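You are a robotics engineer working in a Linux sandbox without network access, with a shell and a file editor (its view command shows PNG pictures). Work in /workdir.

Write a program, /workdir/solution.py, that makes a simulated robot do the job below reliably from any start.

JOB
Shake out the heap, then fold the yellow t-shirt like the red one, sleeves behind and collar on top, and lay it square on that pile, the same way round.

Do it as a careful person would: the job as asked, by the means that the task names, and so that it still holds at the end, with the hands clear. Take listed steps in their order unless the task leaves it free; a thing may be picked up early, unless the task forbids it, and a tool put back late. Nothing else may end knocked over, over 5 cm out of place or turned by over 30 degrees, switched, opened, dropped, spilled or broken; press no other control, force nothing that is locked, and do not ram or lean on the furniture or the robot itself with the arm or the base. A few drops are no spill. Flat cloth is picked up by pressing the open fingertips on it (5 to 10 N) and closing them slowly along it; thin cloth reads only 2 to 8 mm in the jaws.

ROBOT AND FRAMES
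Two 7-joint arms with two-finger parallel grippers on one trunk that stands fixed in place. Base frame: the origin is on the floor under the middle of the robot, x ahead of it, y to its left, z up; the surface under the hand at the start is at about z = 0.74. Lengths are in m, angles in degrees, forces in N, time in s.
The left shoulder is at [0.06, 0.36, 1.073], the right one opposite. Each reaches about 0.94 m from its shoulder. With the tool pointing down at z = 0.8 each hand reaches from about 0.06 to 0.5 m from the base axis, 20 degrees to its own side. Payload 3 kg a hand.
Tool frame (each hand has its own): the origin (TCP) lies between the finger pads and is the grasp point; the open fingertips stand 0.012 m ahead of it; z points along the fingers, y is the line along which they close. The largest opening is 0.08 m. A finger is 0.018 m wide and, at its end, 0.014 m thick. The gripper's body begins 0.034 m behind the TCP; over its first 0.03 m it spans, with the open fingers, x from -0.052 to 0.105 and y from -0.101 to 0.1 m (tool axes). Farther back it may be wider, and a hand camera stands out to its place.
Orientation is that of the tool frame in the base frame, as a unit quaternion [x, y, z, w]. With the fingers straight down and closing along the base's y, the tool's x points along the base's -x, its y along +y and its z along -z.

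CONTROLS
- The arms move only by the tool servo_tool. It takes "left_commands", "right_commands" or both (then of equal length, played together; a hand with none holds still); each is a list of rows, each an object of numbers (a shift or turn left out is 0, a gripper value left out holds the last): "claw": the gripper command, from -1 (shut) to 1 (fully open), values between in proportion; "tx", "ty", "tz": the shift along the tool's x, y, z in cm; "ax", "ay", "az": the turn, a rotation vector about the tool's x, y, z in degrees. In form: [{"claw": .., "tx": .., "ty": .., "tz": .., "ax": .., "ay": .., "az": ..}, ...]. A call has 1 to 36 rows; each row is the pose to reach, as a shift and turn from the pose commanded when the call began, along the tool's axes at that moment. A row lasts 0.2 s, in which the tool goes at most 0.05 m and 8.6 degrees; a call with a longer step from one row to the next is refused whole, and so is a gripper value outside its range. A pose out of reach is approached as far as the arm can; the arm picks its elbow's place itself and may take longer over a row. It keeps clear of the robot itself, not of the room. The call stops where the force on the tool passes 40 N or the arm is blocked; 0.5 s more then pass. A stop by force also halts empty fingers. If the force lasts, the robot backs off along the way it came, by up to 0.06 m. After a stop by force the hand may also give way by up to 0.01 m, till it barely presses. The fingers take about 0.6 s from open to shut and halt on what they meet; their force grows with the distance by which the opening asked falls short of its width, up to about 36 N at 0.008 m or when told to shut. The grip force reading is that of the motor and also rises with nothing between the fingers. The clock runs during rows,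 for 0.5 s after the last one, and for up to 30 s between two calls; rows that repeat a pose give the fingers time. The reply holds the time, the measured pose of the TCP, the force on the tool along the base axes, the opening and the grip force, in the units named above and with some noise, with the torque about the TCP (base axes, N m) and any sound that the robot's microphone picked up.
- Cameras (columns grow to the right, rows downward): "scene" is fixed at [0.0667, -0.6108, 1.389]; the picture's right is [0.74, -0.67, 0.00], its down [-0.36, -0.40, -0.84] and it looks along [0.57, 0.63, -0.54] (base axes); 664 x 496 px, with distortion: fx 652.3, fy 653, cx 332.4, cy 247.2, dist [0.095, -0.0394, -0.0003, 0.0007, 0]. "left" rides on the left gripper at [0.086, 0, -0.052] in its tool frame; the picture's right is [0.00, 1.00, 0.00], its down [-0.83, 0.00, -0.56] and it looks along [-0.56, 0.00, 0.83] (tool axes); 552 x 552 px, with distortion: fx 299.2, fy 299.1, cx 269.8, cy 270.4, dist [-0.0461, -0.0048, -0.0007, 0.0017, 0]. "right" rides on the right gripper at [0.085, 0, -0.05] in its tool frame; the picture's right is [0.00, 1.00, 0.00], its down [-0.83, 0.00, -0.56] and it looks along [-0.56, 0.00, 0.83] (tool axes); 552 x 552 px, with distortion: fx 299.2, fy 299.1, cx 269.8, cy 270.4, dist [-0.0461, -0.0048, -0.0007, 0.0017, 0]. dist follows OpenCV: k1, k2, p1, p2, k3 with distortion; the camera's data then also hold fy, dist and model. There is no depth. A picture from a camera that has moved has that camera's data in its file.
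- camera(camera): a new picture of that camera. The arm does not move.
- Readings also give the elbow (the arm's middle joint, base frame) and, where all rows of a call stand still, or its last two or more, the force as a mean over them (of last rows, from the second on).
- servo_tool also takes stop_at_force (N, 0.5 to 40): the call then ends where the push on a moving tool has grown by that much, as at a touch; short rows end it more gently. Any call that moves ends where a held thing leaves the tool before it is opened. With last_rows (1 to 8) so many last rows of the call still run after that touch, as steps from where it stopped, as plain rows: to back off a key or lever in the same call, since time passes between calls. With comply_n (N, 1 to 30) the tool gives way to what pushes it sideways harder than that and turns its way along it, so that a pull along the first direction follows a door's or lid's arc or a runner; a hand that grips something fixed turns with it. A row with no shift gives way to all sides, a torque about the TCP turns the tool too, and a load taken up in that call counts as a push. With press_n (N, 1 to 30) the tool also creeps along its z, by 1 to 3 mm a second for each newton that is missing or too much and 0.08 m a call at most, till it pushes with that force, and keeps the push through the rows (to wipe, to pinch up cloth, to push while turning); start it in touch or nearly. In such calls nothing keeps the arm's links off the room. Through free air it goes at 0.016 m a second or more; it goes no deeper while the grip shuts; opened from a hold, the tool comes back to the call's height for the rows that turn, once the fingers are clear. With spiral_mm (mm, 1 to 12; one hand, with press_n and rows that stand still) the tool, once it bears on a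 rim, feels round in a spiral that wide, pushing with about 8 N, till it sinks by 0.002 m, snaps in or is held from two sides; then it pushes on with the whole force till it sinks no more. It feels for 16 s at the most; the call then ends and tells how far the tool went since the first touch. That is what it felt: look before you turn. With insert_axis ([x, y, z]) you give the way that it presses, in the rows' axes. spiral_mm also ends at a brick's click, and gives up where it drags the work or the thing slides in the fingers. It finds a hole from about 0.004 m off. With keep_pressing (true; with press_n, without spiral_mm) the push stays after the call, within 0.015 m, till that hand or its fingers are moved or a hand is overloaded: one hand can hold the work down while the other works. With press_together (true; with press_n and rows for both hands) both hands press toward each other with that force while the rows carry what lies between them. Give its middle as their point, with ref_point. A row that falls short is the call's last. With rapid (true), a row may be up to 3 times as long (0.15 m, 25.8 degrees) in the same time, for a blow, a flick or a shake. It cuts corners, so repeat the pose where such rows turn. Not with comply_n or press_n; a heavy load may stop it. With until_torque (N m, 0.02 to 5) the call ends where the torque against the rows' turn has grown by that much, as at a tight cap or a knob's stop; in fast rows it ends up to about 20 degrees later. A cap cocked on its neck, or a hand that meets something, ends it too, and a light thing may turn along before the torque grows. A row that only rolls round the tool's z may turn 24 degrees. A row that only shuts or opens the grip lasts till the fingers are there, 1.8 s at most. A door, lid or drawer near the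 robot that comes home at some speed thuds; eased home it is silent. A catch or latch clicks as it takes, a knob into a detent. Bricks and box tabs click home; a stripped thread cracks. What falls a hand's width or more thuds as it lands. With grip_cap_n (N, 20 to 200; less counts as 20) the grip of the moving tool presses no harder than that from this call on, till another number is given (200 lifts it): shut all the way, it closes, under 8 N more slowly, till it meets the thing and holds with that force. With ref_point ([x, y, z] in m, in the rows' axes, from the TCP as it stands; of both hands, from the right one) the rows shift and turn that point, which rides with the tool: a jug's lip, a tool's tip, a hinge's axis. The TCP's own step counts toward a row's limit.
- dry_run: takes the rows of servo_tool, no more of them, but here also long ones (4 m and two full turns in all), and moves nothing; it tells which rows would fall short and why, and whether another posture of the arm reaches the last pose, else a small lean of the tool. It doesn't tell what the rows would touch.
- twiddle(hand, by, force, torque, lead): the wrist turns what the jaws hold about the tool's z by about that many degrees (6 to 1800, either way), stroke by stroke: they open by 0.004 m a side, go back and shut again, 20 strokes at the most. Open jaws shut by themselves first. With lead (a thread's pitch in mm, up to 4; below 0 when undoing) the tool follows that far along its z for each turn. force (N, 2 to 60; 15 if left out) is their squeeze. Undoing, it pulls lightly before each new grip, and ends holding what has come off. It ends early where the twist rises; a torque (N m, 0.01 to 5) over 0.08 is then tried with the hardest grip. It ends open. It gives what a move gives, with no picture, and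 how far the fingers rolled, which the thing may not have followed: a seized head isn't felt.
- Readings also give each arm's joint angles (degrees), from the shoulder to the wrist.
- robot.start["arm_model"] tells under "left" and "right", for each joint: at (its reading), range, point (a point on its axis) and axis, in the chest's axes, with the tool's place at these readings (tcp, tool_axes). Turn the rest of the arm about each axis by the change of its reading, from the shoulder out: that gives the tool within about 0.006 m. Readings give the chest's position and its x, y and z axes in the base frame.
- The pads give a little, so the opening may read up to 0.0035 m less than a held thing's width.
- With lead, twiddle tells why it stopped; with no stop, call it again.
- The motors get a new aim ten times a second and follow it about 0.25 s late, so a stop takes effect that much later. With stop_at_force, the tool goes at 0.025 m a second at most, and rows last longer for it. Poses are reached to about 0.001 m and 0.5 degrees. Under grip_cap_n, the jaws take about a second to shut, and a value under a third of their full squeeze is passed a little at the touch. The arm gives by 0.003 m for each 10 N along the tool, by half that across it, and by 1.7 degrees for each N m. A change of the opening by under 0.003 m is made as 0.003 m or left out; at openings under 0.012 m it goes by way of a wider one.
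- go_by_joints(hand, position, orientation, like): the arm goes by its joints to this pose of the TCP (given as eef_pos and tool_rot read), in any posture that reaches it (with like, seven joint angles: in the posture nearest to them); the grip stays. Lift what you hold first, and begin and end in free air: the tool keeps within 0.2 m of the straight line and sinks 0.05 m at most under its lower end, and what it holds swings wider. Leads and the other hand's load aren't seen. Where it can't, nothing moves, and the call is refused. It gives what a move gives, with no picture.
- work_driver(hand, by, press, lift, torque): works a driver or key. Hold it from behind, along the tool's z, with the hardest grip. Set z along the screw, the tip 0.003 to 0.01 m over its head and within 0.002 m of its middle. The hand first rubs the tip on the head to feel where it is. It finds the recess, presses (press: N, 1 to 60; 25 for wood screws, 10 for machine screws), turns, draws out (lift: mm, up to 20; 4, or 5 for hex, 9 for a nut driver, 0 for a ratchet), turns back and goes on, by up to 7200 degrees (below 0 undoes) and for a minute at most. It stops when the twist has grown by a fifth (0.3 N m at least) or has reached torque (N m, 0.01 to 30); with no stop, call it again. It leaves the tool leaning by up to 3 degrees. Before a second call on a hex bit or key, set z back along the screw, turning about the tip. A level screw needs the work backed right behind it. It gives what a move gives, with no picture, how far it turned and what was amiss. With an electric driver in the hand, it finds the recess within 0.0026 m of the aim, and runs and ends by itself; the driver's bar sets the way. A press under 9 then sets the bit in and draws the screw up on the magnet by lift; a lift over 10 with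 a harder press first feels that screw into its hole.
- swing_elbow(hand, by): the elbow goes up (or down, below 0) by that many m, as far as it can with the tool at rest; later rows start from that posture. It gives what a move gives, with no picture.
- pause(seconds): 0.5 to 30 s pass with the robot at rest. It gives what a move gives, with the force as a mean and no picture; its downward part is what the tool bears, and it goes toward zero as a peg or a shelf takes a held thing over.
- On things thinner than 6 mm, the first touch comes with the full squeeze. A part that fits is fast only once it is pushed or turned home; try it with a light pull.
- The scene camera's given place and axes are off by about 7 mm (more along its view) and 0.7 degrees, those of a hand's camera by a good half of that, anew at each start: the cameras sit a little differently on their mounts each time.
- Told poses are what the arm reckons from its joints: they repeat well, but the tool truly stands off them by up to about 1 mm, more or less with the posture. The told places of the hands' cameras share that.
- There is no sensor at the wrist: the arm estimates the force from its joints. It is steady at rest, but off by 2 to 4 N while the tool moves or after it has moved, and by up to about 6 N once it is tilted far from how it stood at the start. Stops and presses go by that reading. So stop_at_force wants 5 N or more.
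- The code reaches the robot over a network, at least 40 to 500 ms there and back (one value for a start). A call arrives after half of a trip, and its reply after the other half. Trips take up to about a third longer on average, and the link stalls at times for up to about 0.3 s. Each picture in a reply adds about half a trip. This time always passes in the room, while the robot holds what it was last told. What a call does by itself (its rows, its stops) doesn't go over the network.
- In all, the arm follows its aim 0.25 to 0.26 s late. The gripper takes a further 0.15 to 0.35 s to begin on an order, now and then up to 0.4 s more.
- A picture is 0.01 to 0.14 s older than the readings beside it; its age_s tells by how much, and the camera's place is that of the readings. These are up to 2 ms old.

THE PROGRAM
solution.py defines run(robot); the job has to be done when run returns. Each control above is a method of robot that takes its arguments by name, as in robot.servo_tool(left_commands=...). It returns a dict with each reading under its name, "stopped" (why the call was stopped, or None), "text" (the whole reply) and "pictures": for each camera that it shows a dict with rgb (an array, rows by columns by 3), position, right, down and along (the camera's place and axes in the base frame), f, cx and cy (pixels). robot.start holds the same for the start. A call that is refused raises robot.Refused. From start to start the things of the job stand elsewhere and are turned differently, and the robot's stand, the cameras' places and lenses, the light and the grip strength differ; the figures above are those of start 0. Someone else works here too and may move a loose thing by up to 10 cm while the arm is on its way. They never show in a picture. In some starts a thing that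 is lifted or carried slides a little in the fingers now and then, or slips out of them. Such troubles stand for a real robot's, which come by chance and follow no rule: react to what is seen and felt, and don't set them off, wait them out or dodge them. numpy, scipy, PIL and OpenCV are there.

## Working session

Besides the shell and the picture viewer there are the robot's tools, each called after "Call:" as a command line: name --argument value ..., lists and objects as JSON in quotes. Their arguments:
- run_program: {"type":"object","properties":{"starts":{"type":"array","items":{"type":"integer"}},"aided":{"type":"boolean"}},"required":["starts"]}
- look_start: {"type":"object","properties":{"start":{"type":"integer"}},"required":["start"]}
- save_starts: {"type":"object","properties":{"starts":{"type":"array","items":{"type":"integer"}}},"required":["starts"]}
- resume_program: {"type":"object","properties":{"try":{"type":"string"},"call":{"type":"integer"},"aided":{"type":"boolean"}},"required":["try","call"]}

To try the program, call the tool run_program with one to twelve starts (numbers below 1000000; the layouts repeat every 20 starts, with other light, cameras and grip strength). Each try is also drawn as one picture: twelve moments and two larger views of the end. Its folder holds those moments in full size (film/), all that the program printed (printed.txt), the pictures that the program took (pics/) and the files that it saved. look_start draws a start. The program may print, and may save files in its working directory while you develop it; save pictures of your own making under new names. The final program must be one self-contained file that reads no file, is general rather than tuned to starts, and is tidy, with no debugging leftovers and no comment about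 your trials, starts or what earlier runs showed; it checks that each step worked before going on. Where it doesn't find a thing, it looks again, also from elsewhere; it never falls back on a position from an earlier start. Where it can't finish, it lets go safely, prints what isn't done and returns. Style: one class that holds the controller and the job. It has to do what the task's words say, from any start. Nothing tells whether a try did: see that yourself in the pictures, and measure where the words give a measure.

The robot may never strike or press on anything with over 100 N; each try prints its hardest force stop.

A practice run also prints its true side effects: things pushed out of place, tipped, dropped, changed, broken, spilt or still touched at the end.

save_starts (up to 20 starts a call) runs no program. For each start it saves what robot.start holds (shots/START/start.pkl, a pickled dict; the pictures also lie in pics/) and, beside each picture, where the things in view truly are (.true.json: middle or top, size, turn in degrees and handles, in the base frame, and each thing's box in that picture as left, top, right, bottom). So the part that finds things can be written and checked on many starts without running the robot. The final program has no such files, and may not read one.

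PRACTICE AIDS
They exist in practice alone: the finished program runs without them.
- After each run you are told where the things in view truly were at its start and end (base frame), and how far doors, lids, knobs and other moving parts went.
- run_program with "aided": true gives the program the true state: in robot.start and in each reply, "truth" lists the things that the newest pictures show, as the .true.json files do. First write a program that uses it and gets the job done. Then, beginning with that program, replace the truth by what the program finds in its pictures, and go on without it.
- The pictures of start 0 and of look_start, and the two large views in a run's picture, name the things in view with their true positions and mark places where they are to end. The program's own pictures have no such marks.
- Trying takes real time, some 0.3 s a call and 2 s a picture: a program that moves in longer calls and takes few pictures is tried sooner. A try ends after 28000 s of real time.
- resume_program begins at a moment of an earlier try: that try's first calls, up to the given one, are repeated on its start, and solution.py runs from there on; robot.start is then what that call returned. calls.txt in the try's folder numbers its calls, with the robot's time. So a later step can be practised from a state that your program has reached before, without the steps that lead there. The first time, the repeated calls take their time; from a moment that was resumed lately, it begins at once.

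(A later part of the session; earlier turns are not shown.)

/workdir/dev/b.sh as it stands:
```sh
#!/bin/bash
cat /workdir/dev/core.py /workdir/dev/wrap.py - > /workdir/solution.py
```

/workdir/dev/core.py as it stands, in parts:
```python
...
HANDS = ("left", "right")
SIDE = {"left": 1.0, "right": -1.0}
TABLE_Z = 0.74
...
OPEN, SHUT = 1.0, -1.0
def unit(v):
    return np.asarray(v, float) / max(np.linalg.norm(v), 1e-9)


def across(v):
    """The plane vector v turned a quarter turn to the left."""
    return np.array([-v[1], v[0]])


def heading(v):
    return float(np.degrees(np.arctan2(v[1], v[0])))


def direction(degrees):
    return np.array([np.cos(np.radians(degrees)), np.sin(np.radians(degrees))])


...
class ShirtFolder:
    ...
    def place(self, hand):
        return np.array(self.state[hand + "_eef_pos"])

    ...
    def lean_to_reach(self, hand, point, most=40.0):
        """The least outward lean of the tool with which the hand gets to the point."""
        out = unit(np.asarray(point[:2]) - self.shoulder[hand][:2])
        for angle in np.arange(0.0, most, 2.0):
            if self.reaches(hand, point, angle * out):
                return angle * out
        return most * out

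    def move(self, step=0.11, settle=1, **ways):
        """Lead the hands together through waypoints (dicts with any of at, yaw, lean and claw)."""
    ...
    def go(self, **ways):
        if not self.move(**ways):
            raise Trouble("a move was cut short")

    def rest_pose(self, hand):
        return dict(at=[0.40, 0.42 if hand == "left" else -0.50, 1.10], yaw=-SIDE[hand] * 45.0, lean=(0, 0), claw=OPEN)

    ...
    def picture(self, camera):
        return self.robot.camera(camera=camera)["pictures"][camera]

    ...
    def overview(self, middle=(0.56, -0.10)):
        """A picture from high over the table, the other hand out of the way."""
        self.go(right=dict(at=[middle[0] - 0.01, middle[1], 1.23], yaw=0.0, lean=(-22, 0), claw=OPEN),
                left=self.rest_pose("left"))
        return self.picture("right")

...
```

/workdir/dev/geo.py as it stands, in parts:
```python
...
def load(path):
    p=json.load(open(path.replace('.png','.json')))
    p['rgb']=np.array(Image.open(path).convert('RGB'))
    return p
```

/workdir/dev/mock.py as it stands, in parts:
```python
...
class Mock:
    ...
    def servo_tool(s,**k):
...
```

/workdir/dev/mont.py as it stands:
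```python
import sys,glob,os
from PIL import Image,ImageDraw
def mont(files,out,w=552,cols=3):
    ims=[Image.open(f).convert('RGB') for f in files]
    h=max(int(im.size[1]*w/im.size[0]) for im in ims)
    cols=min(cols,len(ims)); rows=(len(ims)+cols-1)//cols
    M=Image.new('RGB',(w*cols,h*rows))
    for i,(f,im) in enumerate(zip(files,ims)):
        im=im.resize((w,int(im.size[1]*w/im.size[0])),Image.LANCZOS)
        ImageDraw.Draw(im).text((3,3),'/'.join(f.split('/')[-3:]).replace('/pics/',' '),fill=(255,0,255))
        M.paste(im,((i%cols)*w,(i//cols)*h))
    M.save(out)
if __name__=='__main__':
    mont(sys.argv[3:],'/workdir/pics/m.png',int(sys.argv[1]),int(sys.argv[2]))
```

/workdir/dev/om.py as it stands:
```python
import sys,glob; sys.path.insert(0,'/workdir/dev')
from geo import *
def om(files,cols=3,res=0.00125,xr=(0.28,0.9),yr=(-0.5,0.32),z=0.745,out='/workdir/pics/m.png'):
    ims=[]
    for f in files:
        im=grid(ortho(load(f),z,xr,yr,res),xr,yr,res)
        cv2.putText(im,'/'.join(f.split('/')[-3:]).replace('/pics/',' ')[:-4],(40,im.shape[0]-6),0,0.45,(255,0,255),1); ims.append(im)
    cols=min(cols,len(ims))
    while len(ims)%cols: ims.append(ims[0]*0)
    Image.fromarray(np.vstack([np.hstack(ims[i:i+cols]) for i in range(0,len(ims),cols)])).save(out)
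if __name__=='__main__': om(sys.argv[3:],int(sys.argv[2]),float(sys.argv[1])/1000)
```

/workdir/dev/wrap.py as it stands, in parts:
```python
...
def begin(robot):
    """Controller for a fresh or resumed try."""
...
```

View /workdir/pics/m.png

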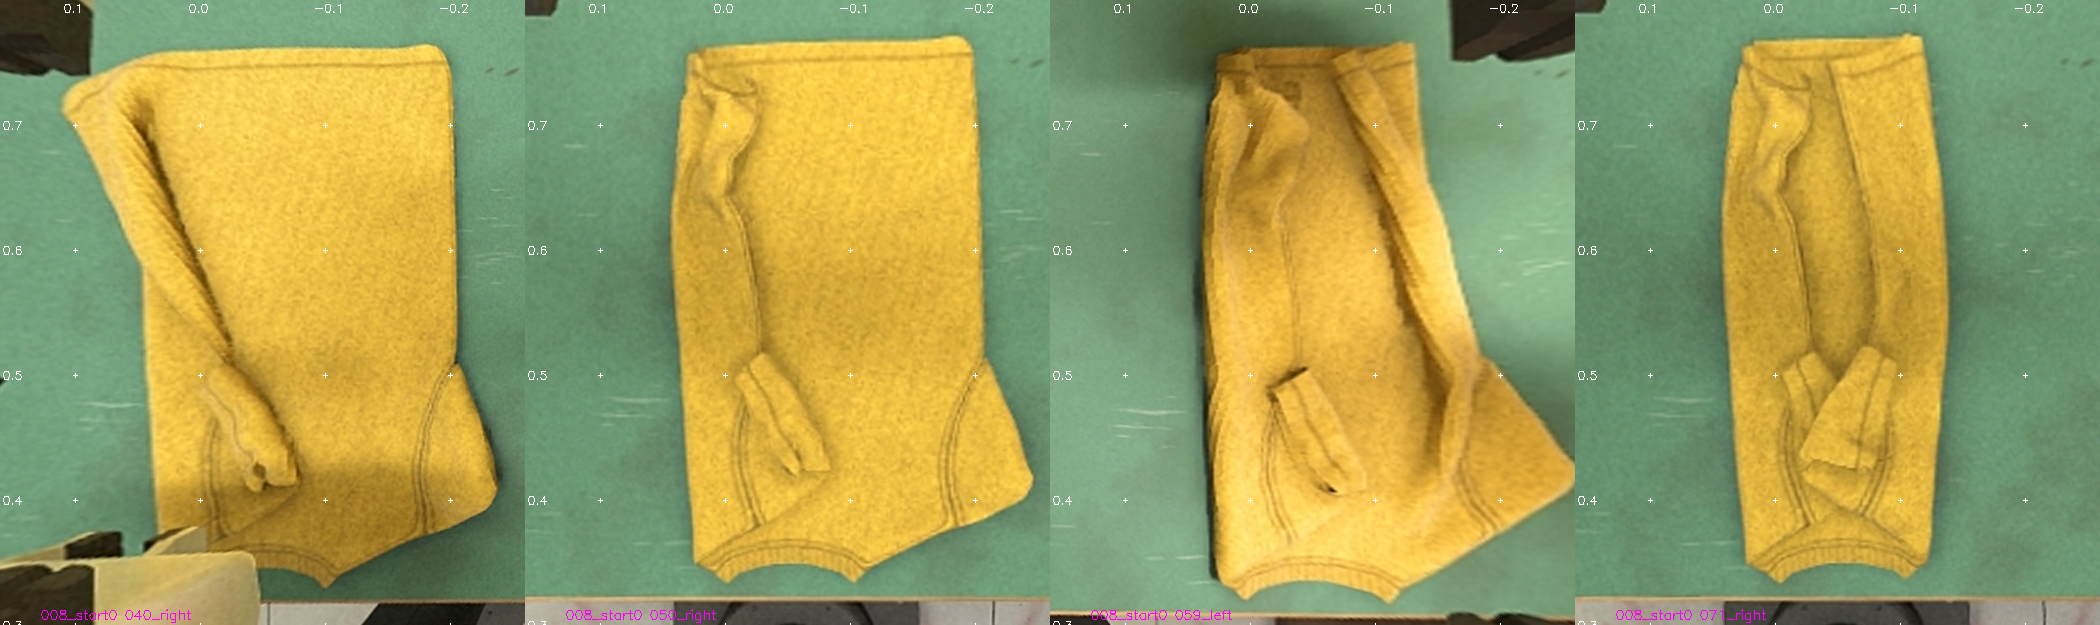

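```bash
cd /workdir; grep -h table runs/007_*/log.txt /dev/null -H | awk '{printf "%s %.3f %.3f %.3f %.3f\n",$1,$2,$3,$4,$5}'; tail -3 runs/008_start0/calls.txt
cat > dev/prim.py <<'E'
def edge_pinch(f, grips, opening=0.035, inset=0.03, top=0.016, base=TABLE_Z, force=8):
    """grips: hand -> (edge point, inward direction, yaw, lean or None)"""
    claw=f.claw(opening); ways={}
    for h,(e,w,yaw,lean) in grips.items():
        p=e+w*(inset-opening/2)
        if lean is None: lean=f.lean_to_reach(h,[*p,base+0.014],24.0)
        ways[h]=[dict(at=[*p,base+0.12],yaw=yaw,lean=lean,claw=claw),dict(at=[*p,base+0.06]),dict(at=[*p,base+0.012+top])]
    f.go(**ways)
    cmd={}
    for h,(e,w,yaw,lean) in grips.items():
        d=Rotation.from_quat(f.state[h+'_tool_rot']).inv().apply([*w,0])*(opening/2-0.002)*100
        rows=[dict(claw=claw)]*(5 if top<0.02 else 8)
        for i in range(8):
            s=float(np.clip(i/5,0,1))
            rows.append(dict(claw=claw+(SHUT-claw)*min(1,(i+1)/5),tx=d[0]*s+0.03*(-1)**i,ty=d[1]*s,az=0.3*(-1)**i))
        cmd[h+'_commands']=rows
    f.state.update(f.robot.servo_tool(**cmd,press_n=force))

def flap(f,jobs,inset=0.03,spy=None,wipe=0.04,rise=0.85,end=0.012,step=0.03,top=0.016):
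    """jobs: hand -> (edge, target, yaw, lean)"""
    W={h:unit(t-e) for h,(e,t,yaw,lean) in jobs.items()}
    edge_pinch(f,{h:(e,W[h],yaw,lean) for h,(e,t,yaw,lean) in jobs.items()},inset=inset,top=top)
    ways={}
    for h,(e,t,yaw,lean) in jobs.items():
        w=W[h]; a=e+w*inset; b=t-w*inset; r=np.linalg.norm(b-a)/2; c=(a+b)/2
        ways[h]=[]
        for ang in (30,60,90,120,150,180):
            p=c-w*r*np.cos(np.radians(ang))
            at=[*p,TABLE_Z+0.016+end*ang/180+rise*r*np.sin(np.radians(ang))]
            ways[h].append(dict(at=at,lean=f.lean_to_reach(h,at) if lean is None else lean))
    f.go(step=step,**ways)
    if spy: f.picture(spy)
    cl=f.claw(0.03); ways={}
    for h in jobs:
        p=f.place(h); w=W[h]
        ways[h]=[dict(at=p+[0,0,z],claw=cl) for z in (0.001,0.002,0.003)]+[dict(at=p+[*(w*wipe/2),0.003]),dict(at=p+[*(w*wipe),0.008]),dict(at=p+[*(w*(wipe+0.01)),0.05]),dict(at=p+[*(w*(wipe+0.01)),0.12])]
    f.go(step=0.05,settle=0,**ways)
E
cat > dev/exp.py <<'E'
def run(robot):
    px,f=begin(robot)
    N=np.array([0.328,-0.053]); u=unit(np.array([0.7625,-0.038])-N); v=across(u)
    P=lambda a,b: N+a*u+b*v
    W=0.094; yaw=heading(u)
    try:
        f.go(right=dict(at=[0.55,-0.30,1.05],yaw=90,lean=(0,0)))
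        flap(f,{'left':(P(0.405,0.16),P(0.405,2*W-0.16+0.018),yaw-180,None)})
        f.picture('right')
        flap(f,{'left':(P(0.125,0.19),P(0.11,2*W-0.19+0.022),yaw-180,None)})
        f.go(left=dict(at=[0.55,0.2,1.05],yaw=-90,lean=(0,0)),right=dict(at=[0.6,-0.25,1.0],yaw=150))
        f.picture('left')
        flap(f,{'right':(P(0.405,-0.16),P(0.405,-2*W+0.16-0.018),yaw+180,None)})
        f.picture('left')
        flap(f,{'right':(P(0.125,-0.185),P(0.11,-2*W+0.185-0.022),yaw+180,None)})
        f.go(right=dict(at=[0.55,-0.30,1.05],yaw=90,lean=(0,0)))
        f.picture('left')
        flap(f,{h:(P(0.44,SIDE[h]*0.072),P(0.03,SIDE[h]*0.072),yaw-SIDE[h]*90,np.array([0,-SIDE[h]*10.0])) for h in HANDS},rise=0.6,end=0.022,step=0.045,spy='left',top=0.022)
        f.overview((0.56,-0.10))
    except Trouble as e: print('trouble',e)
E
cat dev/prim.py dev/exp.py | dev/b.sh; python dev/mock.py 0
```

```text
runs/007_start0/log.txt:table 0.322 0.888 0.256 -0.346
runs/007_start1/log.txt:table 0.310 0.886 0.318 -0.390
runs/007_start10/log.txt:table 0.262 0.840 0.316 -0.386
runs/007_start17/log.txt:table 0.362 0.934 0.262 -0.360
runs/007_start19/log.txt:table 0.316 0.884 0.210 -0.486
runs/007_start2/log.txt:table 0.260 0.834 0.306 -0.300
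runs/007_start3/log.txt:table 0.262 0.846 0.270 -0.440
runs/007_start4/log.txt:table 0.314 0.890 0.222 -0.434
runs/007_start5/log.txt:table 0.252 0.840 0.274 -0.454
runs/007_start6/log.txt:table 0.256 0.838 0.272 -0.334
runs/007_start7/log.txt:table 0.316 0.890 0.162 -0.446
runs/007_start8/log.txt:table 0.256 0.826 0.216 -0.472
52 98.0 s servo_tool
53 100.5 s servo_tool
54 100.6 s camera
time 58.600000000000236 worst stretch 0.6821690690937366 closest 0.14340910916338817
```

Call:
resume_program --try "007_start0" --call 21 --aided true

```text
start 0: the program ran to its end; ended at 105 s after 30 calls; force stops 0; side effects: none; picture: runs/009_start0/film.png
truly, at the start (base frame, m): yellow t-shirt middle [0.53, -0.13, 0.772], its own corners (two of the hem, then the upper outer ends) [[0.451, -0.135, 0.741], [0.523, -0.126, 0.741], [0.58, -0.229, 0.741], [0.475, -0.054, 0.741]], the middle of its top edge [0.614, -0.152, 0.745], 20% lying open; folded red t-shirt middle [0.483, -0.464, 0.771], turned -95.0 degrees; folded blue t-shirt middle [0.493, -0.466, 0.75], turned -98.0 degrees; green washing tub middle [0.77, -0.53, 0.782], turned -93.0 degrees
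truly, at the end (base frame, m): yellow t-shirt middle [0.46, -0.052, 0.753], its own corners (two of the hem, then the upper outer ends) [[0.365, 0.004, 0.753], [0.368, -0.092, 0.747], [0.409, -0.12, 0.752], [0.421, -0.006, 0.759]], the middle of its top edge [0.347, -0.05, 0.742], 31% lying open; light switch rocker middle [0.883, 0.1, 1.193], turned to 7.0 degrees (shut -7.0, open 7.0)
truly, parts that move: light switch rocker turns from -7 (shut) to 7 (open) degrees: 7 at the start, 7 to 7 on the way, 7 at the end
```

```bash
cd /workdir; cat runs/009_start0/log.txt | cut -c1-220 | tail -9; python - <<'E'
import sys,glob; sys.path.insert(0,'dev')
from om import om
fs=sorted(f for f in glob.glob('runs/009_start0/pics/*.png') if '/000_' not in f)
om(fs,3,0.0008,(0.3,0.8),(-0.28,0.18))
E
```

```text
22 _run_code t=90.7 r=269 R[0.551,-0.301,1.049] F[-0.5,-0.6,-1.6] g30.2 
23 CAM left ['_run_code', '_run_module_as_main'] 0.59 top 0.772 [[0.767, 0.021, 0.748], [0.743, -0.066, 0.749], [0.405, -0.121, 0.76], [0.412, -0.004, 0.76]] [0.342, -0.053, 0.742]
24 edge_pinch/flap t=92.8 r=275 L[0.752,0.033,0.773] F[-1.3,0.0,-1.8] g35.0 R[0.757,-0.109,0.774] F[-0.3,0.2,-0.2] g35.2 
25 edge_pinch/flap t=96.5 r=305 L[0.739,0.029,0.759] F[2.5,1.3,7.4] g7.2 R[0.744,-0.106,0.758] F[1.3,0.2,7.5] g3.0 
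26 flap t=99.7 r=332 L[0.384,0.019,0.775] F[-0.5,0.7,0.4] g3.0 R[0.388,-0.125,0.774] F[-1.5,-0.6,-0.6] g3.0 
27 CAM left ['flap', '_run_code'] 0.3 top 0.788 [[0.384, 0.011, 0.764], [0.381, -0.088, 0.765], [0.407, -0.12, 0.749], [0.42, -0.004, 0.757]] [0.347, -0.05, 0.742]
28 flap t=103.0 r=349 L[0.334,0.018,0.895] F[-0.9,0.0,-1.5] g30.0 R[0.338,-0.126,0.893] F[-1.0,0.0,-0.5] g30.0 
29 overview t=104.9 r=351 L[0.399,0.42,1.1] F[-1.7,1.3,0.6] g79.6 R[0.55,-0.098,1.229] F[-1.6,-0.8,-0.3] g80.0 
30 CAM right ['overview', '_run_code'] 0.31 top 0.786 [[0.365, 0.004, 0.753], [0.368, -0.092, 0.747], [0.409, -0.12, 0.752], [0.421, -0.006, 0.759]] [0.347, -0.05, 0.742]
```

View /workdir/pics/m.png

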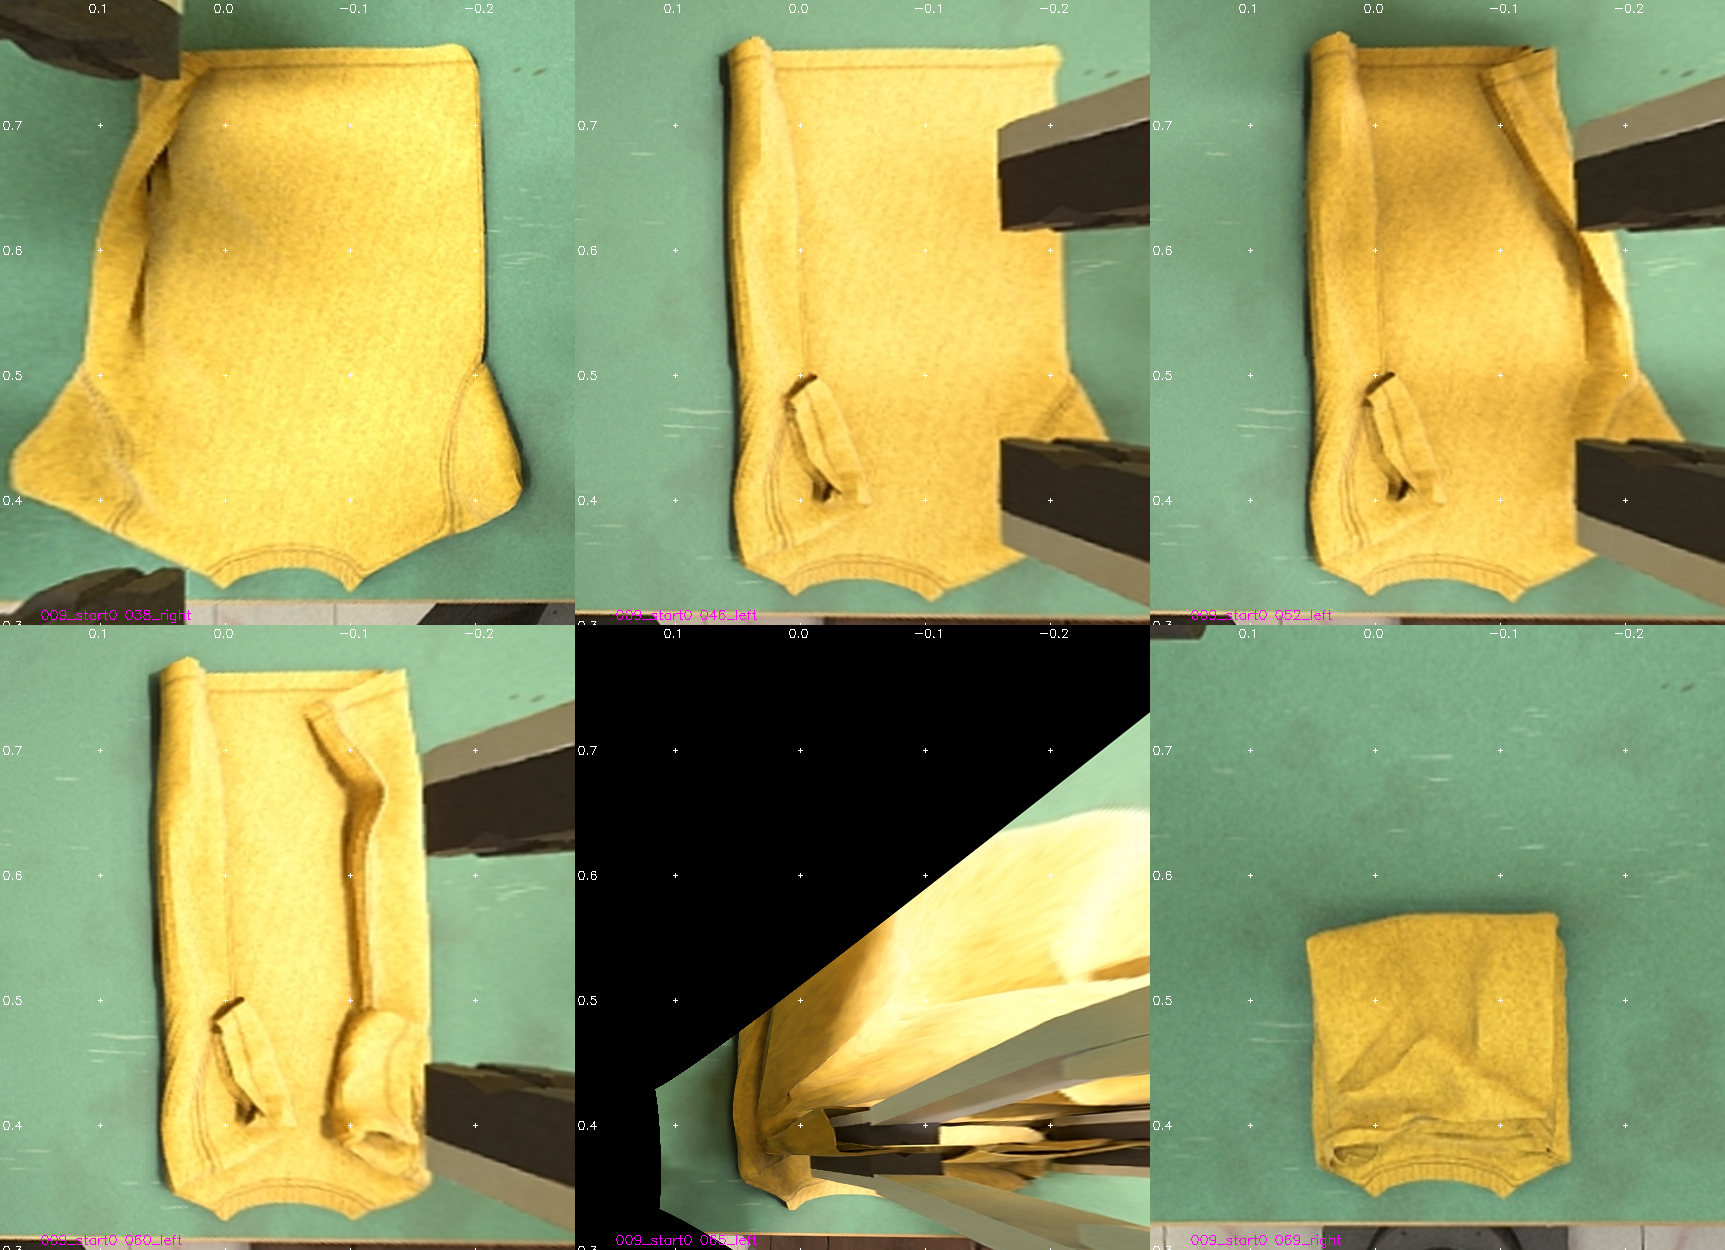

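```bash
cd /workdir; tail -3 runs/009_start0/calls.txt
cat > dev/exp.py <<'E'
def run(robot):
    px,f=begin(robot)
    try:
        f.go(left=dict(at=[0.50,0.22,0.92],yaw=-90,lean=(0,-30)))
        e=np.array([0.567,-0.052]); w=np.array([-1.0,0])
        edge_pinch(f,{'right':(e,w,90.0,None)},opening=0.06,inset=0.04,top=0.025,force=9)
        f.picture('left')
        p=f.place('right')
        f.go(step=0.04,right=[dict(at=p+[-0.01,0,0.06]),dict(at=p+[-0.06,0,0.14]),dict(at=p+[-0.13,0,0.2]),dict(at=p+[-0.13,0,0.29])])
        f.picture('left')
        C=np.array([0.483,-0.464]); u=direction(-5); top=0.782
        S=lambda s,z: [*(C+u*(0.1145-s)),top+z]
        f.go(step=0.05,right=[dict(at=S(-0.02,0.27),yaw=85),dict(at=S(-0.02,0.20))],left=dict(at=[0.50,-0.03,0.97],lean=(0,-35)))
        f.picture('left')
        f.go(step=0.03,right=[dict(at=S(0.06,0.18)),dict(at=S(0.11,0.14))])
        f.picture('left')
        f.go(step=0.03,right=[dict(at=S(0.16,0.08)),dict(at=S(0.195,0.025))])
        f.picture('left')
        p=f.place('right'); w=-u; cl=f.claw(0.05)
        f.go(step=0.05,settle=0,right=[dict(at=p+[0,0,z],claw=cl) for z in (0.001,0.002,0.003)]+[dict(at=p+[*(w*0.015),0.01]),dict(at=p+[*(w*0.03),0.03]),dict(at=p+[*(w*0.03),0.14])])
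        f.picture('left')
        f.go(left=f.rest_pose('left'),right=dict(at=[0.50,-0.46,1.08],yaw=0,lean=(-22,0),claw=OPEN))
        f.picture('right')
    except Trouble as e: print('trouble',e)
E
cat dev/prim.py dev/exp.py | dev/b.sh; python dev/mock.py 0
```

```text
49 103.0 s servo_tool
50 104.9 s servo_tool
51 105.0 s camera
time 22.899999999999963 worst stretch 0.5156007856420598 closest 0.27451391585855917
```

Call:
resume_program --try "009_start0" --call 50 --aided true

```text
start 0: the program ran to its end; ended at 128 s after 16 calls; force stops 0; side effects: none; picture: runs/010_start0/film.png
truly, at the start (base frame, m): yellow t-shirt middle [0.53, -0.13, 0.772], its own corners (two of the hem, then the upper outer ends) [[0.451, -0.135, 0.741], [0.523, -0.126, 0.741], [0.58, -0.229, 0.741], [0.475, -0.054, 0.741]], the middle of its top edge [0.614, -0.152, 0.745], 20% lying open; folded red t-shirt middle [0.483, -0.464, 0.771], turned -95.0 degrees; folded blue t-shirt middle [0.493, -0.466, 0.75], turned -98.0 degrees; green washing tub middle [0.77, -0.53, 0.782], turned -93.0 degrees
truly, at the end (base frame, m): yellow t-shirt middle [0.518, -0.468, 0.799], its own corners (two of the hem, then the upper outer ends) [[0.586, -0.423, 0.789], [0.557, -0.534, 0.783], [0.612, -0.535, 0.752], [0.615, -0.374, 0.749]], the middle of its top edge [0.571, -0.484, 0.783], 26% lying open; folded red t-shirt middle [0.483, -0.464, 0.771], turned -95.0 degrees; folded blue t-shirt middle [0.493, -0.466, 0.75], turned -98.0 degrees; green washing tub middle [0.77, -0.53, 0.782], turned -93.0 degrees
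truly, parts that move: light switch rocker turns from -7 (shut) to 7 (open) degrees: 7 at the start, 7 to 7 on the way, 7 at the end
```

```bash
cd /workdir; cat runs/010_start0/log.txt | cut -c1-220 | head -6; python dev/mont.py 552 4 $(ls runs/010_start0/pics/*.png | grep -v '/000_')
```

```text
1 _run_code t=106.7 r=2 L[0.501,0.22,0.92] F[0.0,0.7,-3.0] g79.6 
2 edge_pinch t=108.8 r=5 R[0.557,-0.051,0.778] F[-0.3,-0.4,0.2] g60.0 
3 edge_pinch/_run_code t=112.5 r=30 R[0.531,-0.05,0.756] F[4.3,-1.3,8.0] g6.5 
4 CAM left ['_run_code', '_run_module_as_main'] 0.28 top 0.785 [[0.374, 0.003, 0.752], [0.379, -0.09, 0.747], [0.419, -0.118, 0.752], [0.43, -0.007, 0.76]] [0.357, -0.05, 0.742]
5 _run_code t=115.7 r=55 R[0.398,-0.05,1.043] F[-0.8,-0.1,-0.9] g3.4 
6 CAM left ['_run_code', '_run_module_as_main'] 0.14 top 1.048 [[0.392, -0.024, 0.832], [0.328, -0.067, 0.819], [0.396, -0.116, 0.79], [0.431, 0.028, 0.806]] [0.345, -0.05, 0.829]
```

View /workdir/pics/m.png

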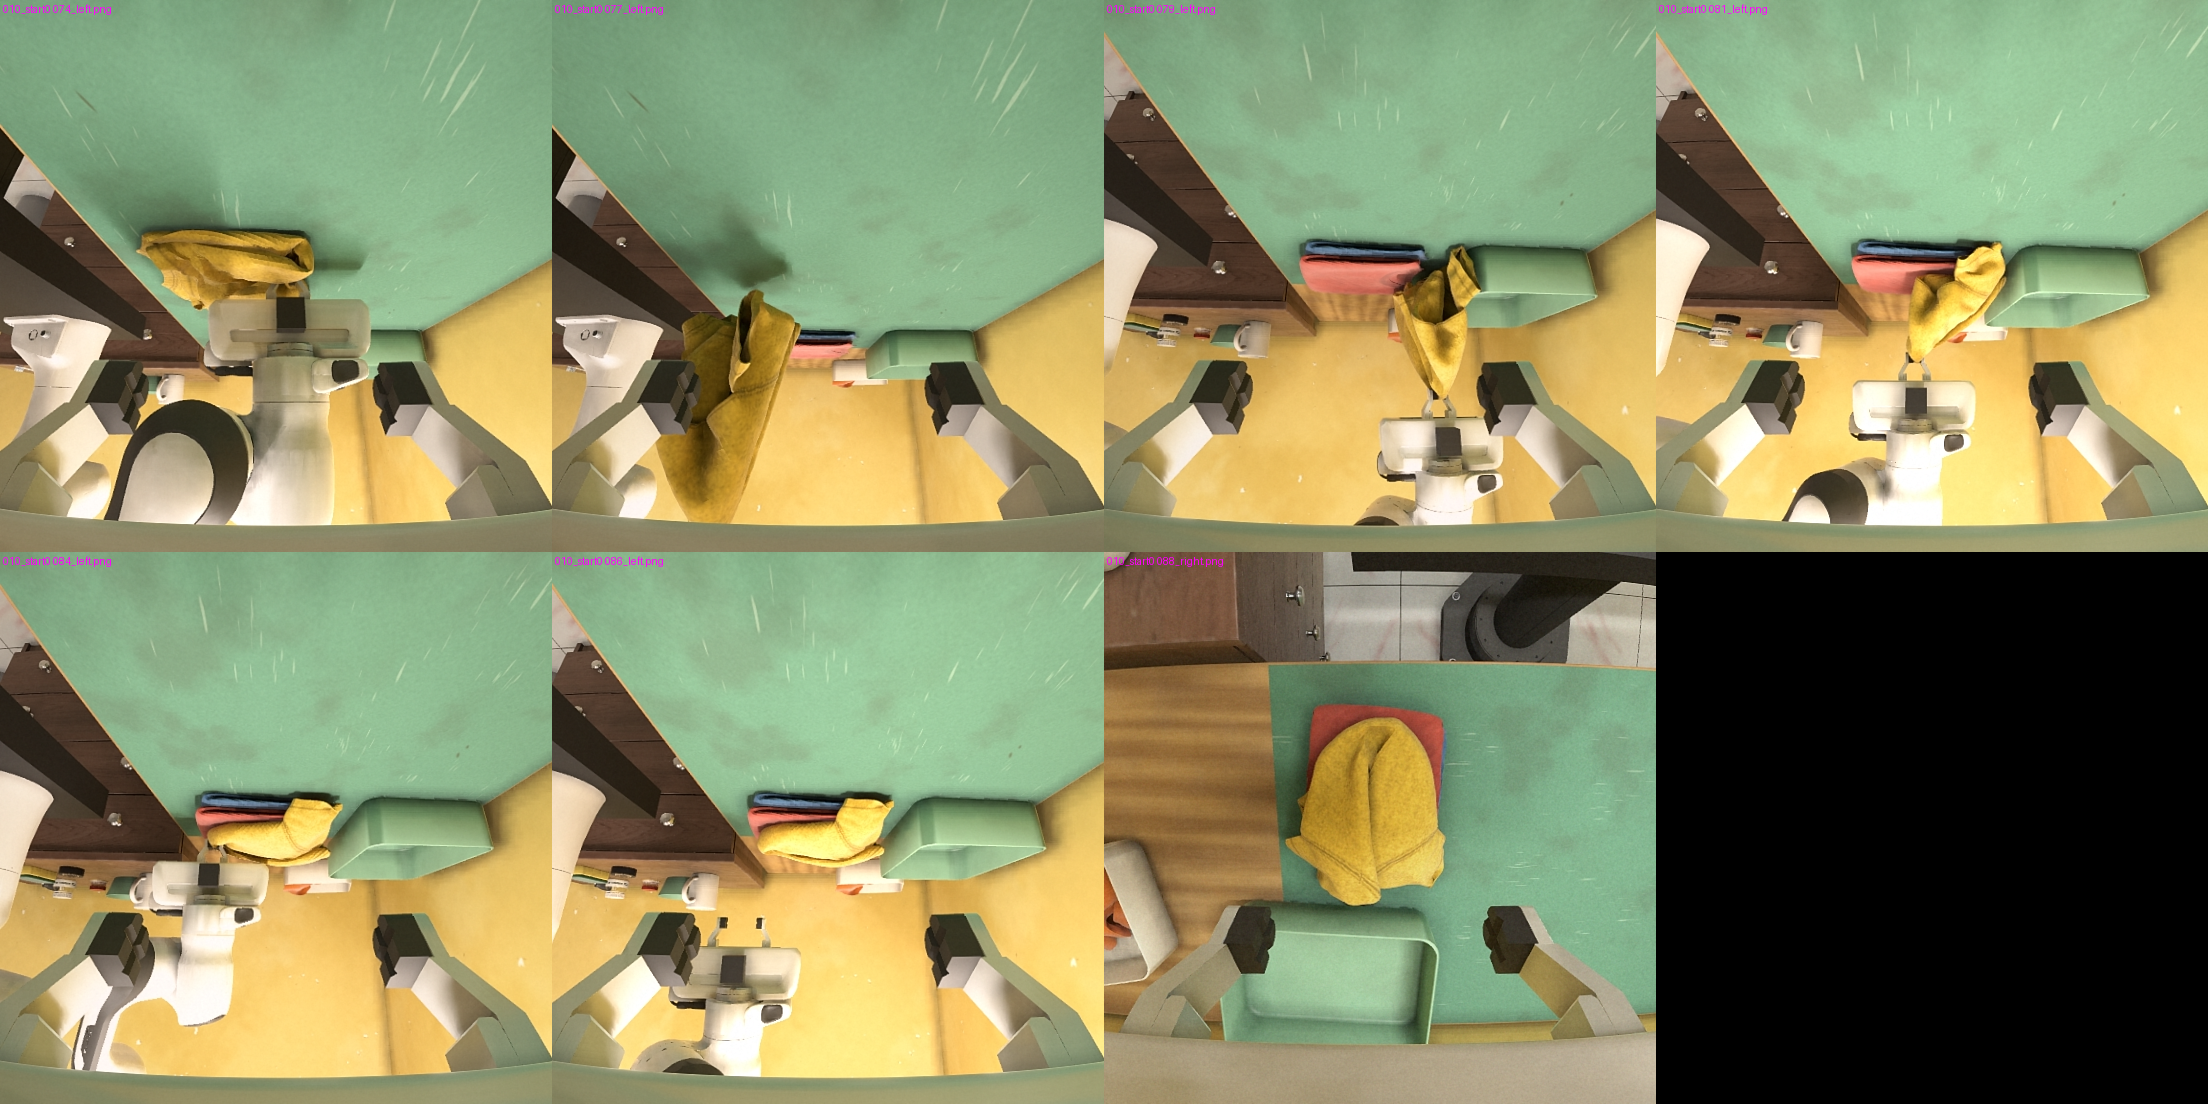

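```bash
cd /workdir
python - <<'E'
import json,glob,numpy as np
for s in range(20):
    T={}
    for f in glob.glob(f'shots/{s}/pics/*.true.json'):
        d=json.load(open(f)); d=d if isinstance(d,list) else d.get('things',d)
        for o in d: T[o['name']]=o
    if s==0: print(T.keys()); print(T['folded red t-shirt'])
    r=T.get('folded red t-shirt')
    if not r: print(s,'no red'); continue
    c=np.array(r['middle'] if 'middle' in r else r['position']); key=[k for k in r if 'yaw' in k or 'turn' in k][0]; a=np.radians(r[key]+90); u=np.array([np.cos(a),np.sin(a),0]); v=np.array([-u[1],u[0],0])
    sh=np.array([0.06,0.36,1.073]); c[2]=0.80
    t=T.get('green washing tub')
    print(s,c[:2],r[key]+90,'near-left %.3f far-left %.3f'%(np.linalg.norm(c-0.095*u+0.075*v-sh),np.linalg.norm(c+0.095*u+0.075*v-sh)), t and (t.get('middle') or t.get('position')))
E
cat > dev/exp.py <<'E'
def run(robot):
    px,f=begin(robot)
    C=np.array([0.49,-0.465]); u=direction(-6); v=across(u)
    p=C-v*0.125
    f.go(left=dict(at=[0.50,-0.03,0.97],yaw=-90,lean=(0,-35)),right=[dict(at=[*p,0.95],yaw=84),dict(at=[*p,0.80]),dict(at=[*p,0.757])])
    f.picture('left')
    f.move(step=0.005,right=dict(at=[*(p+v*0.07),0.757]),stop_at_force=15)
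    f.picture('left')
    print(f.state['right_contact_force'],f.place('right'),f.state['stopped'])
    f.go(right=dict(at=f.place('right')+[0,-0.02,0.15]))
    f.picture('left')
E
cat dev/prim.py dev/exp.py | dev/b.sh; python dev/mock.py 0
```

```text
dict_keys(['yellow t-shirt', 'folded red t-shirt', 'folded blue t-shirt', 'green washing tub'])
{'name': 'folded red t-shirt', 'centre': [0.483, -0.464, 0.771], 'size': [0.189, 0.229, 0.021], 'yaw': -95.0, 'tilt': 0, 'foot_top_z': [0.761, 0.782]}
[0, 0, 0] [ 0.48425093 -0.5196987   0.757     ] None
time 7.700000000000004 worst stretch 0.45680742899214555 closest 0.476503614788631Traceback (most recent call last):
  File "<stdin>", line 10, in <module>
KeyError: 'position'
```

Call:
run_program --starts '[0]' --aided true

```text
start 0: the program ran to its end; ended at 8 s after 6 calls; force stops 0; side effects: none; picture: runs/011_start0/film.png
truly, at the start (base frame, m): yellow t-shirt middle [0.53, -0.13, 0.772], its own corners (two of the hem, then the upper outer ends) [[0.451, -0.135, 0.741], [0.523, -0.126, 0.741], [0.58, -0.229, 0.741], [0.475, -0.054, 0.741]], the middle of its top edge [0.614, -0.152, 0.745], 20% lying open; folded red t-shirt middle [0.483, -0.464, 0.771], turned -95.0 degrees; folded blue t-shirt middle [0.493, -0.466, 0.75], turned -98.0 degrees; green washing tub middle [0.77, -0.53, 0.782], turned -93.0 degrees
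truly, at the end (base frame, m): yellow t-shirt middle [0.53, -0.13, 0.772], its own corners (two of the hem, then the upper outer ends) [[0.451, -0.135, 0.741], [0.523, -0.126, 0.741], [0.58, -0.229, 0.741], [0.475, -0.054, 0.741]], the middle of its top edge [0.614, -0.152, 0.745], 20% lying open; folded red t-shirt middle [0.486, -0.416, 0.771], turned -93.0 degrees; folded blue t-shirt middle [0.494, -0.424, 0.75], turned -95.0 degrees; green washing tub middle [0.77, -0.53, 0.782], turned -93.0 degrees; mug middle [0.17, -0.76, 0.847], turned 110.0 degrees; duster middle [0.635, -0.893, 0.773], its own corners [[0.745, -0.906, 0.754], [0.69, -0.85, 0.745], [0.563, -0.837, 0.745], [0.661, -1.007, 0.805]], 22% lying open; white tub middle [0.668, -0.899, 0.777], turned -78.0 degrees
[0.8, -0.6, -1.9] [ 0.4849 -0.5239  0.7575] stopped in row 16 (right hand): the force on the tool changed by as much as was asked; the commanded pose now lies on the row's line, as far along as the tool got
```

```bash
cd /workdir; cat runs/011_start0/log.txt | cut -c1-260; cat runs/011_start0/printed.txt | tail -3;  python dev/mont.py 552 3 $(ls runs/011_start0/pics/*.png | grep -v '/000_'); python - <<'E'
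import json,glob,numpy as np
for s in range(20):
    T={}
    for f in glob.glob(f'shots/{s}/pics/*.true.json'):
        d=json.load(open(f)); d=d if isinstance(d,list) else d.get('things',d)
        for o in d: T[o['name']]=o
    r=T.get('folded red t-shirt')
    if not r: print(s,'no red'); continue
    c=np.array(r['centre']); a=np.radians(r['yaw']+90); u=np.array([np.cos(a),np.sin(a),0]); v=np.array([-u[1],u[0],0])
    sh=np.array([0.06,0.36,1.073]); c[2]=0.80
    t=T.get('green washing tub'); b=T.get('folded blue t-shirt'); y=T['yellow t-shirt']
    print(s,c[:2],r['yaw']+90,'near-left %.3f far-left %.3f'%(np.linalg.norm(c-0.095*u+0.075*v-sh),np.linalg.norm(c+0.095*u+0.075*v-sh)), 'blue',b and (np.round(np.array(b['centre'][:2])-c[:2],3),b['yaw']-r['yaw']),'tub',t and (t['centre'][:2],t['yaw']+90),[k for k in T if 'shirt' not in k and k!='green washing tub'])
print(t)
E
```

```text
1 _run_code t=2.7 r=4 L[0.5,-0.03,0.97] F[0.2,0.5,-2.3] g80.0 R[0.476,-0.59,0.757] F[-0.3,-0.1,-0.9] g80.0 
2 CAM left ['_run_code', '_run_module_as_main'] 0.2 top 0.851 [[0.451, -0.135, 0.741], [0.523, -0.126, 0.741], [0.58, -0.229, 0.741], [0.475, -0.054, 0.741]] [0.614, -0.152, 0.745]
3 _run_code/_run_module_as_main t=6.5 r=14 R[0.485,-0.524,0.758] F[0.8,-0.6,-1.9] g80.0 stopped in row 16 (right hand): the force on the tool changed by as much as was asked; the
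4 CAM left ['_run_code', '_run_module_as_main'] 0.2 top 0.851 [[0.451, -0.135, 0.741], [0.523, -0.126, 0.741], [0.58, -0.229, 0.741], [0.475, -0.054, 0.741]] [0.614, -0.152, 0.745]
5 _run_code t=7.7 r=17 R[0.484,-0.544,0.907] F[-0.8,0.2,-1.2] g80.0 
6 CAM left ['_run_code', '_run_module_as_main'] 0.2 top 0.851 [[0.451, -0.135, 0.741], [0.523, -0.126, 0.741], [0.58, -0.229, 0.741], [0.475, -0.054, 0.741]] [0.614, -0.152, 0.745]
[0.8, -0.6, -1.9] [ 0.4849 -0.5239  0.7575] stopped in row 16 (right hand): the force on the tool changed by as much as was asked; the commanded pose now lies on the row's line, as far along as the tool got
0 [ 0.483 -0.464] -5.0 near-left 0.858 far-left 0.961 blue (array([ 0.01 , -0.002]), -3.0) tub ([0.77, -0.53], -3.0) []
1 [ 0.472 -0.523] 14.0 near-left 0.927 far-left 0.965 blue (array([0.01 , 0.012]), -3.0) tub ([0.761, -0.486], 0.0) []
2 [ 0.439 -0.422] 14.0 near-left 0.826 far-left 0.866 blue (array([0.01 , 0.013]), -2.0) tub ([0.728, -0.49], 1.0) []
3 [ 0.417 -0.557] -10.0 near-left 0.913 far-left 1.014 blue (array([ 0.009, -0.002]), -3.0) tub ([0.727, -0.562], 1.0) []
4 [ 0.475 -0.555] 3.0 near-left 0.943 far-left 1.014 blue (array([0.011, 0.005]), -3.0) tub ([0.777, -0.587], -3.0) []
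5 [ 0.433 -0.584] 22.0 near-left 0.984 far-left 0.983 blue (array([0.008, 0.008]), -2.0) tub None []
6 [ 0.422 -0.449] 3.0 near-left 0.831 far-left 0.901 blue (array([0.011, 0.005]), -3.0) tub ([0.722, -0.531], 4.0) []
7 [ 0.472 -0.563] -8.0 near-left 0.938 far-left 1.041 blue (array([ 0.01 , -0.004]), -2.0) tub None []
8 [ 0.414 -0.604] 11.0 near-left 0.980 far-left 1.011 blue (array([0.011, 0.012]), -3.0) tub ([0.722, -0.561], 1.0) []
9 [ 0.424 -0.566] 8.0 near-left 0.943 far-left 0.989 blue (array([0.012, 0.01 ]), -3.0) tub ([0.716, -0.537], -2.0) []
10 [ 0.432 -0.51 ] 11.0 near-left 0.899 far-left 0.940 blue (array([0.011, 0.012]), -2.0) tub ([0.712, -0.481], 1.0) []
11 [ 0.428 -0.581] 14.0 near-left 0.967 far-left 0.992 blue (array([0.01 , 0.013]), -3.0) tub None []
12 [ 0.448 -0.468] -3.0 near-left 0.850 far-left 0.941 blue (array([0.01, 0.  ]), -3.0) tub ([0.726, -0.511], 2.0) []
13 [ 0.464 -0.474] -6.0 near-left 0.858 far-left 0.961 blue (array([ 0.01 , -0.003]), -3.0) tub None []
14 [ 0.412 -0.573] -9.0 near-left 0.927 far-left 1.023 blue (array([ 0.01 , -0.003]), -2.0) tub ([0.719, -0.531], 1.0) []
15 [ 0.451 -0.628] 1.0 near-left 0.999 far-left 1.068 blue (array([0.01 , 0.004]), -2.0) tub None []
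16 [ 0.453 -0.527] 1.0 near-left 0.908 far-left 0.984 blue (array([0.01 , 0.004]), -2.0) tub ([0.784, -0.555], 1.0) []
17 [ 0.517 -0.471] -1.0 near-left 0.881 far-left 0.977 blue (array([0.01 , 0.002]), -2.0) tub None []
18 [ 0.422 -0.563] 3.0 near-left 0.934 far-left 0.995 blue (array([0.011, 0.006]), -3.0) tub ([0.72, -0.531], 0.0) []
19 [ 0.482 -0.622] 16.0 near-left 1.023 far-left 1.048 blue (array([0.009, 0.012]), -3.0) tub None ['light switch rocker']
None
```

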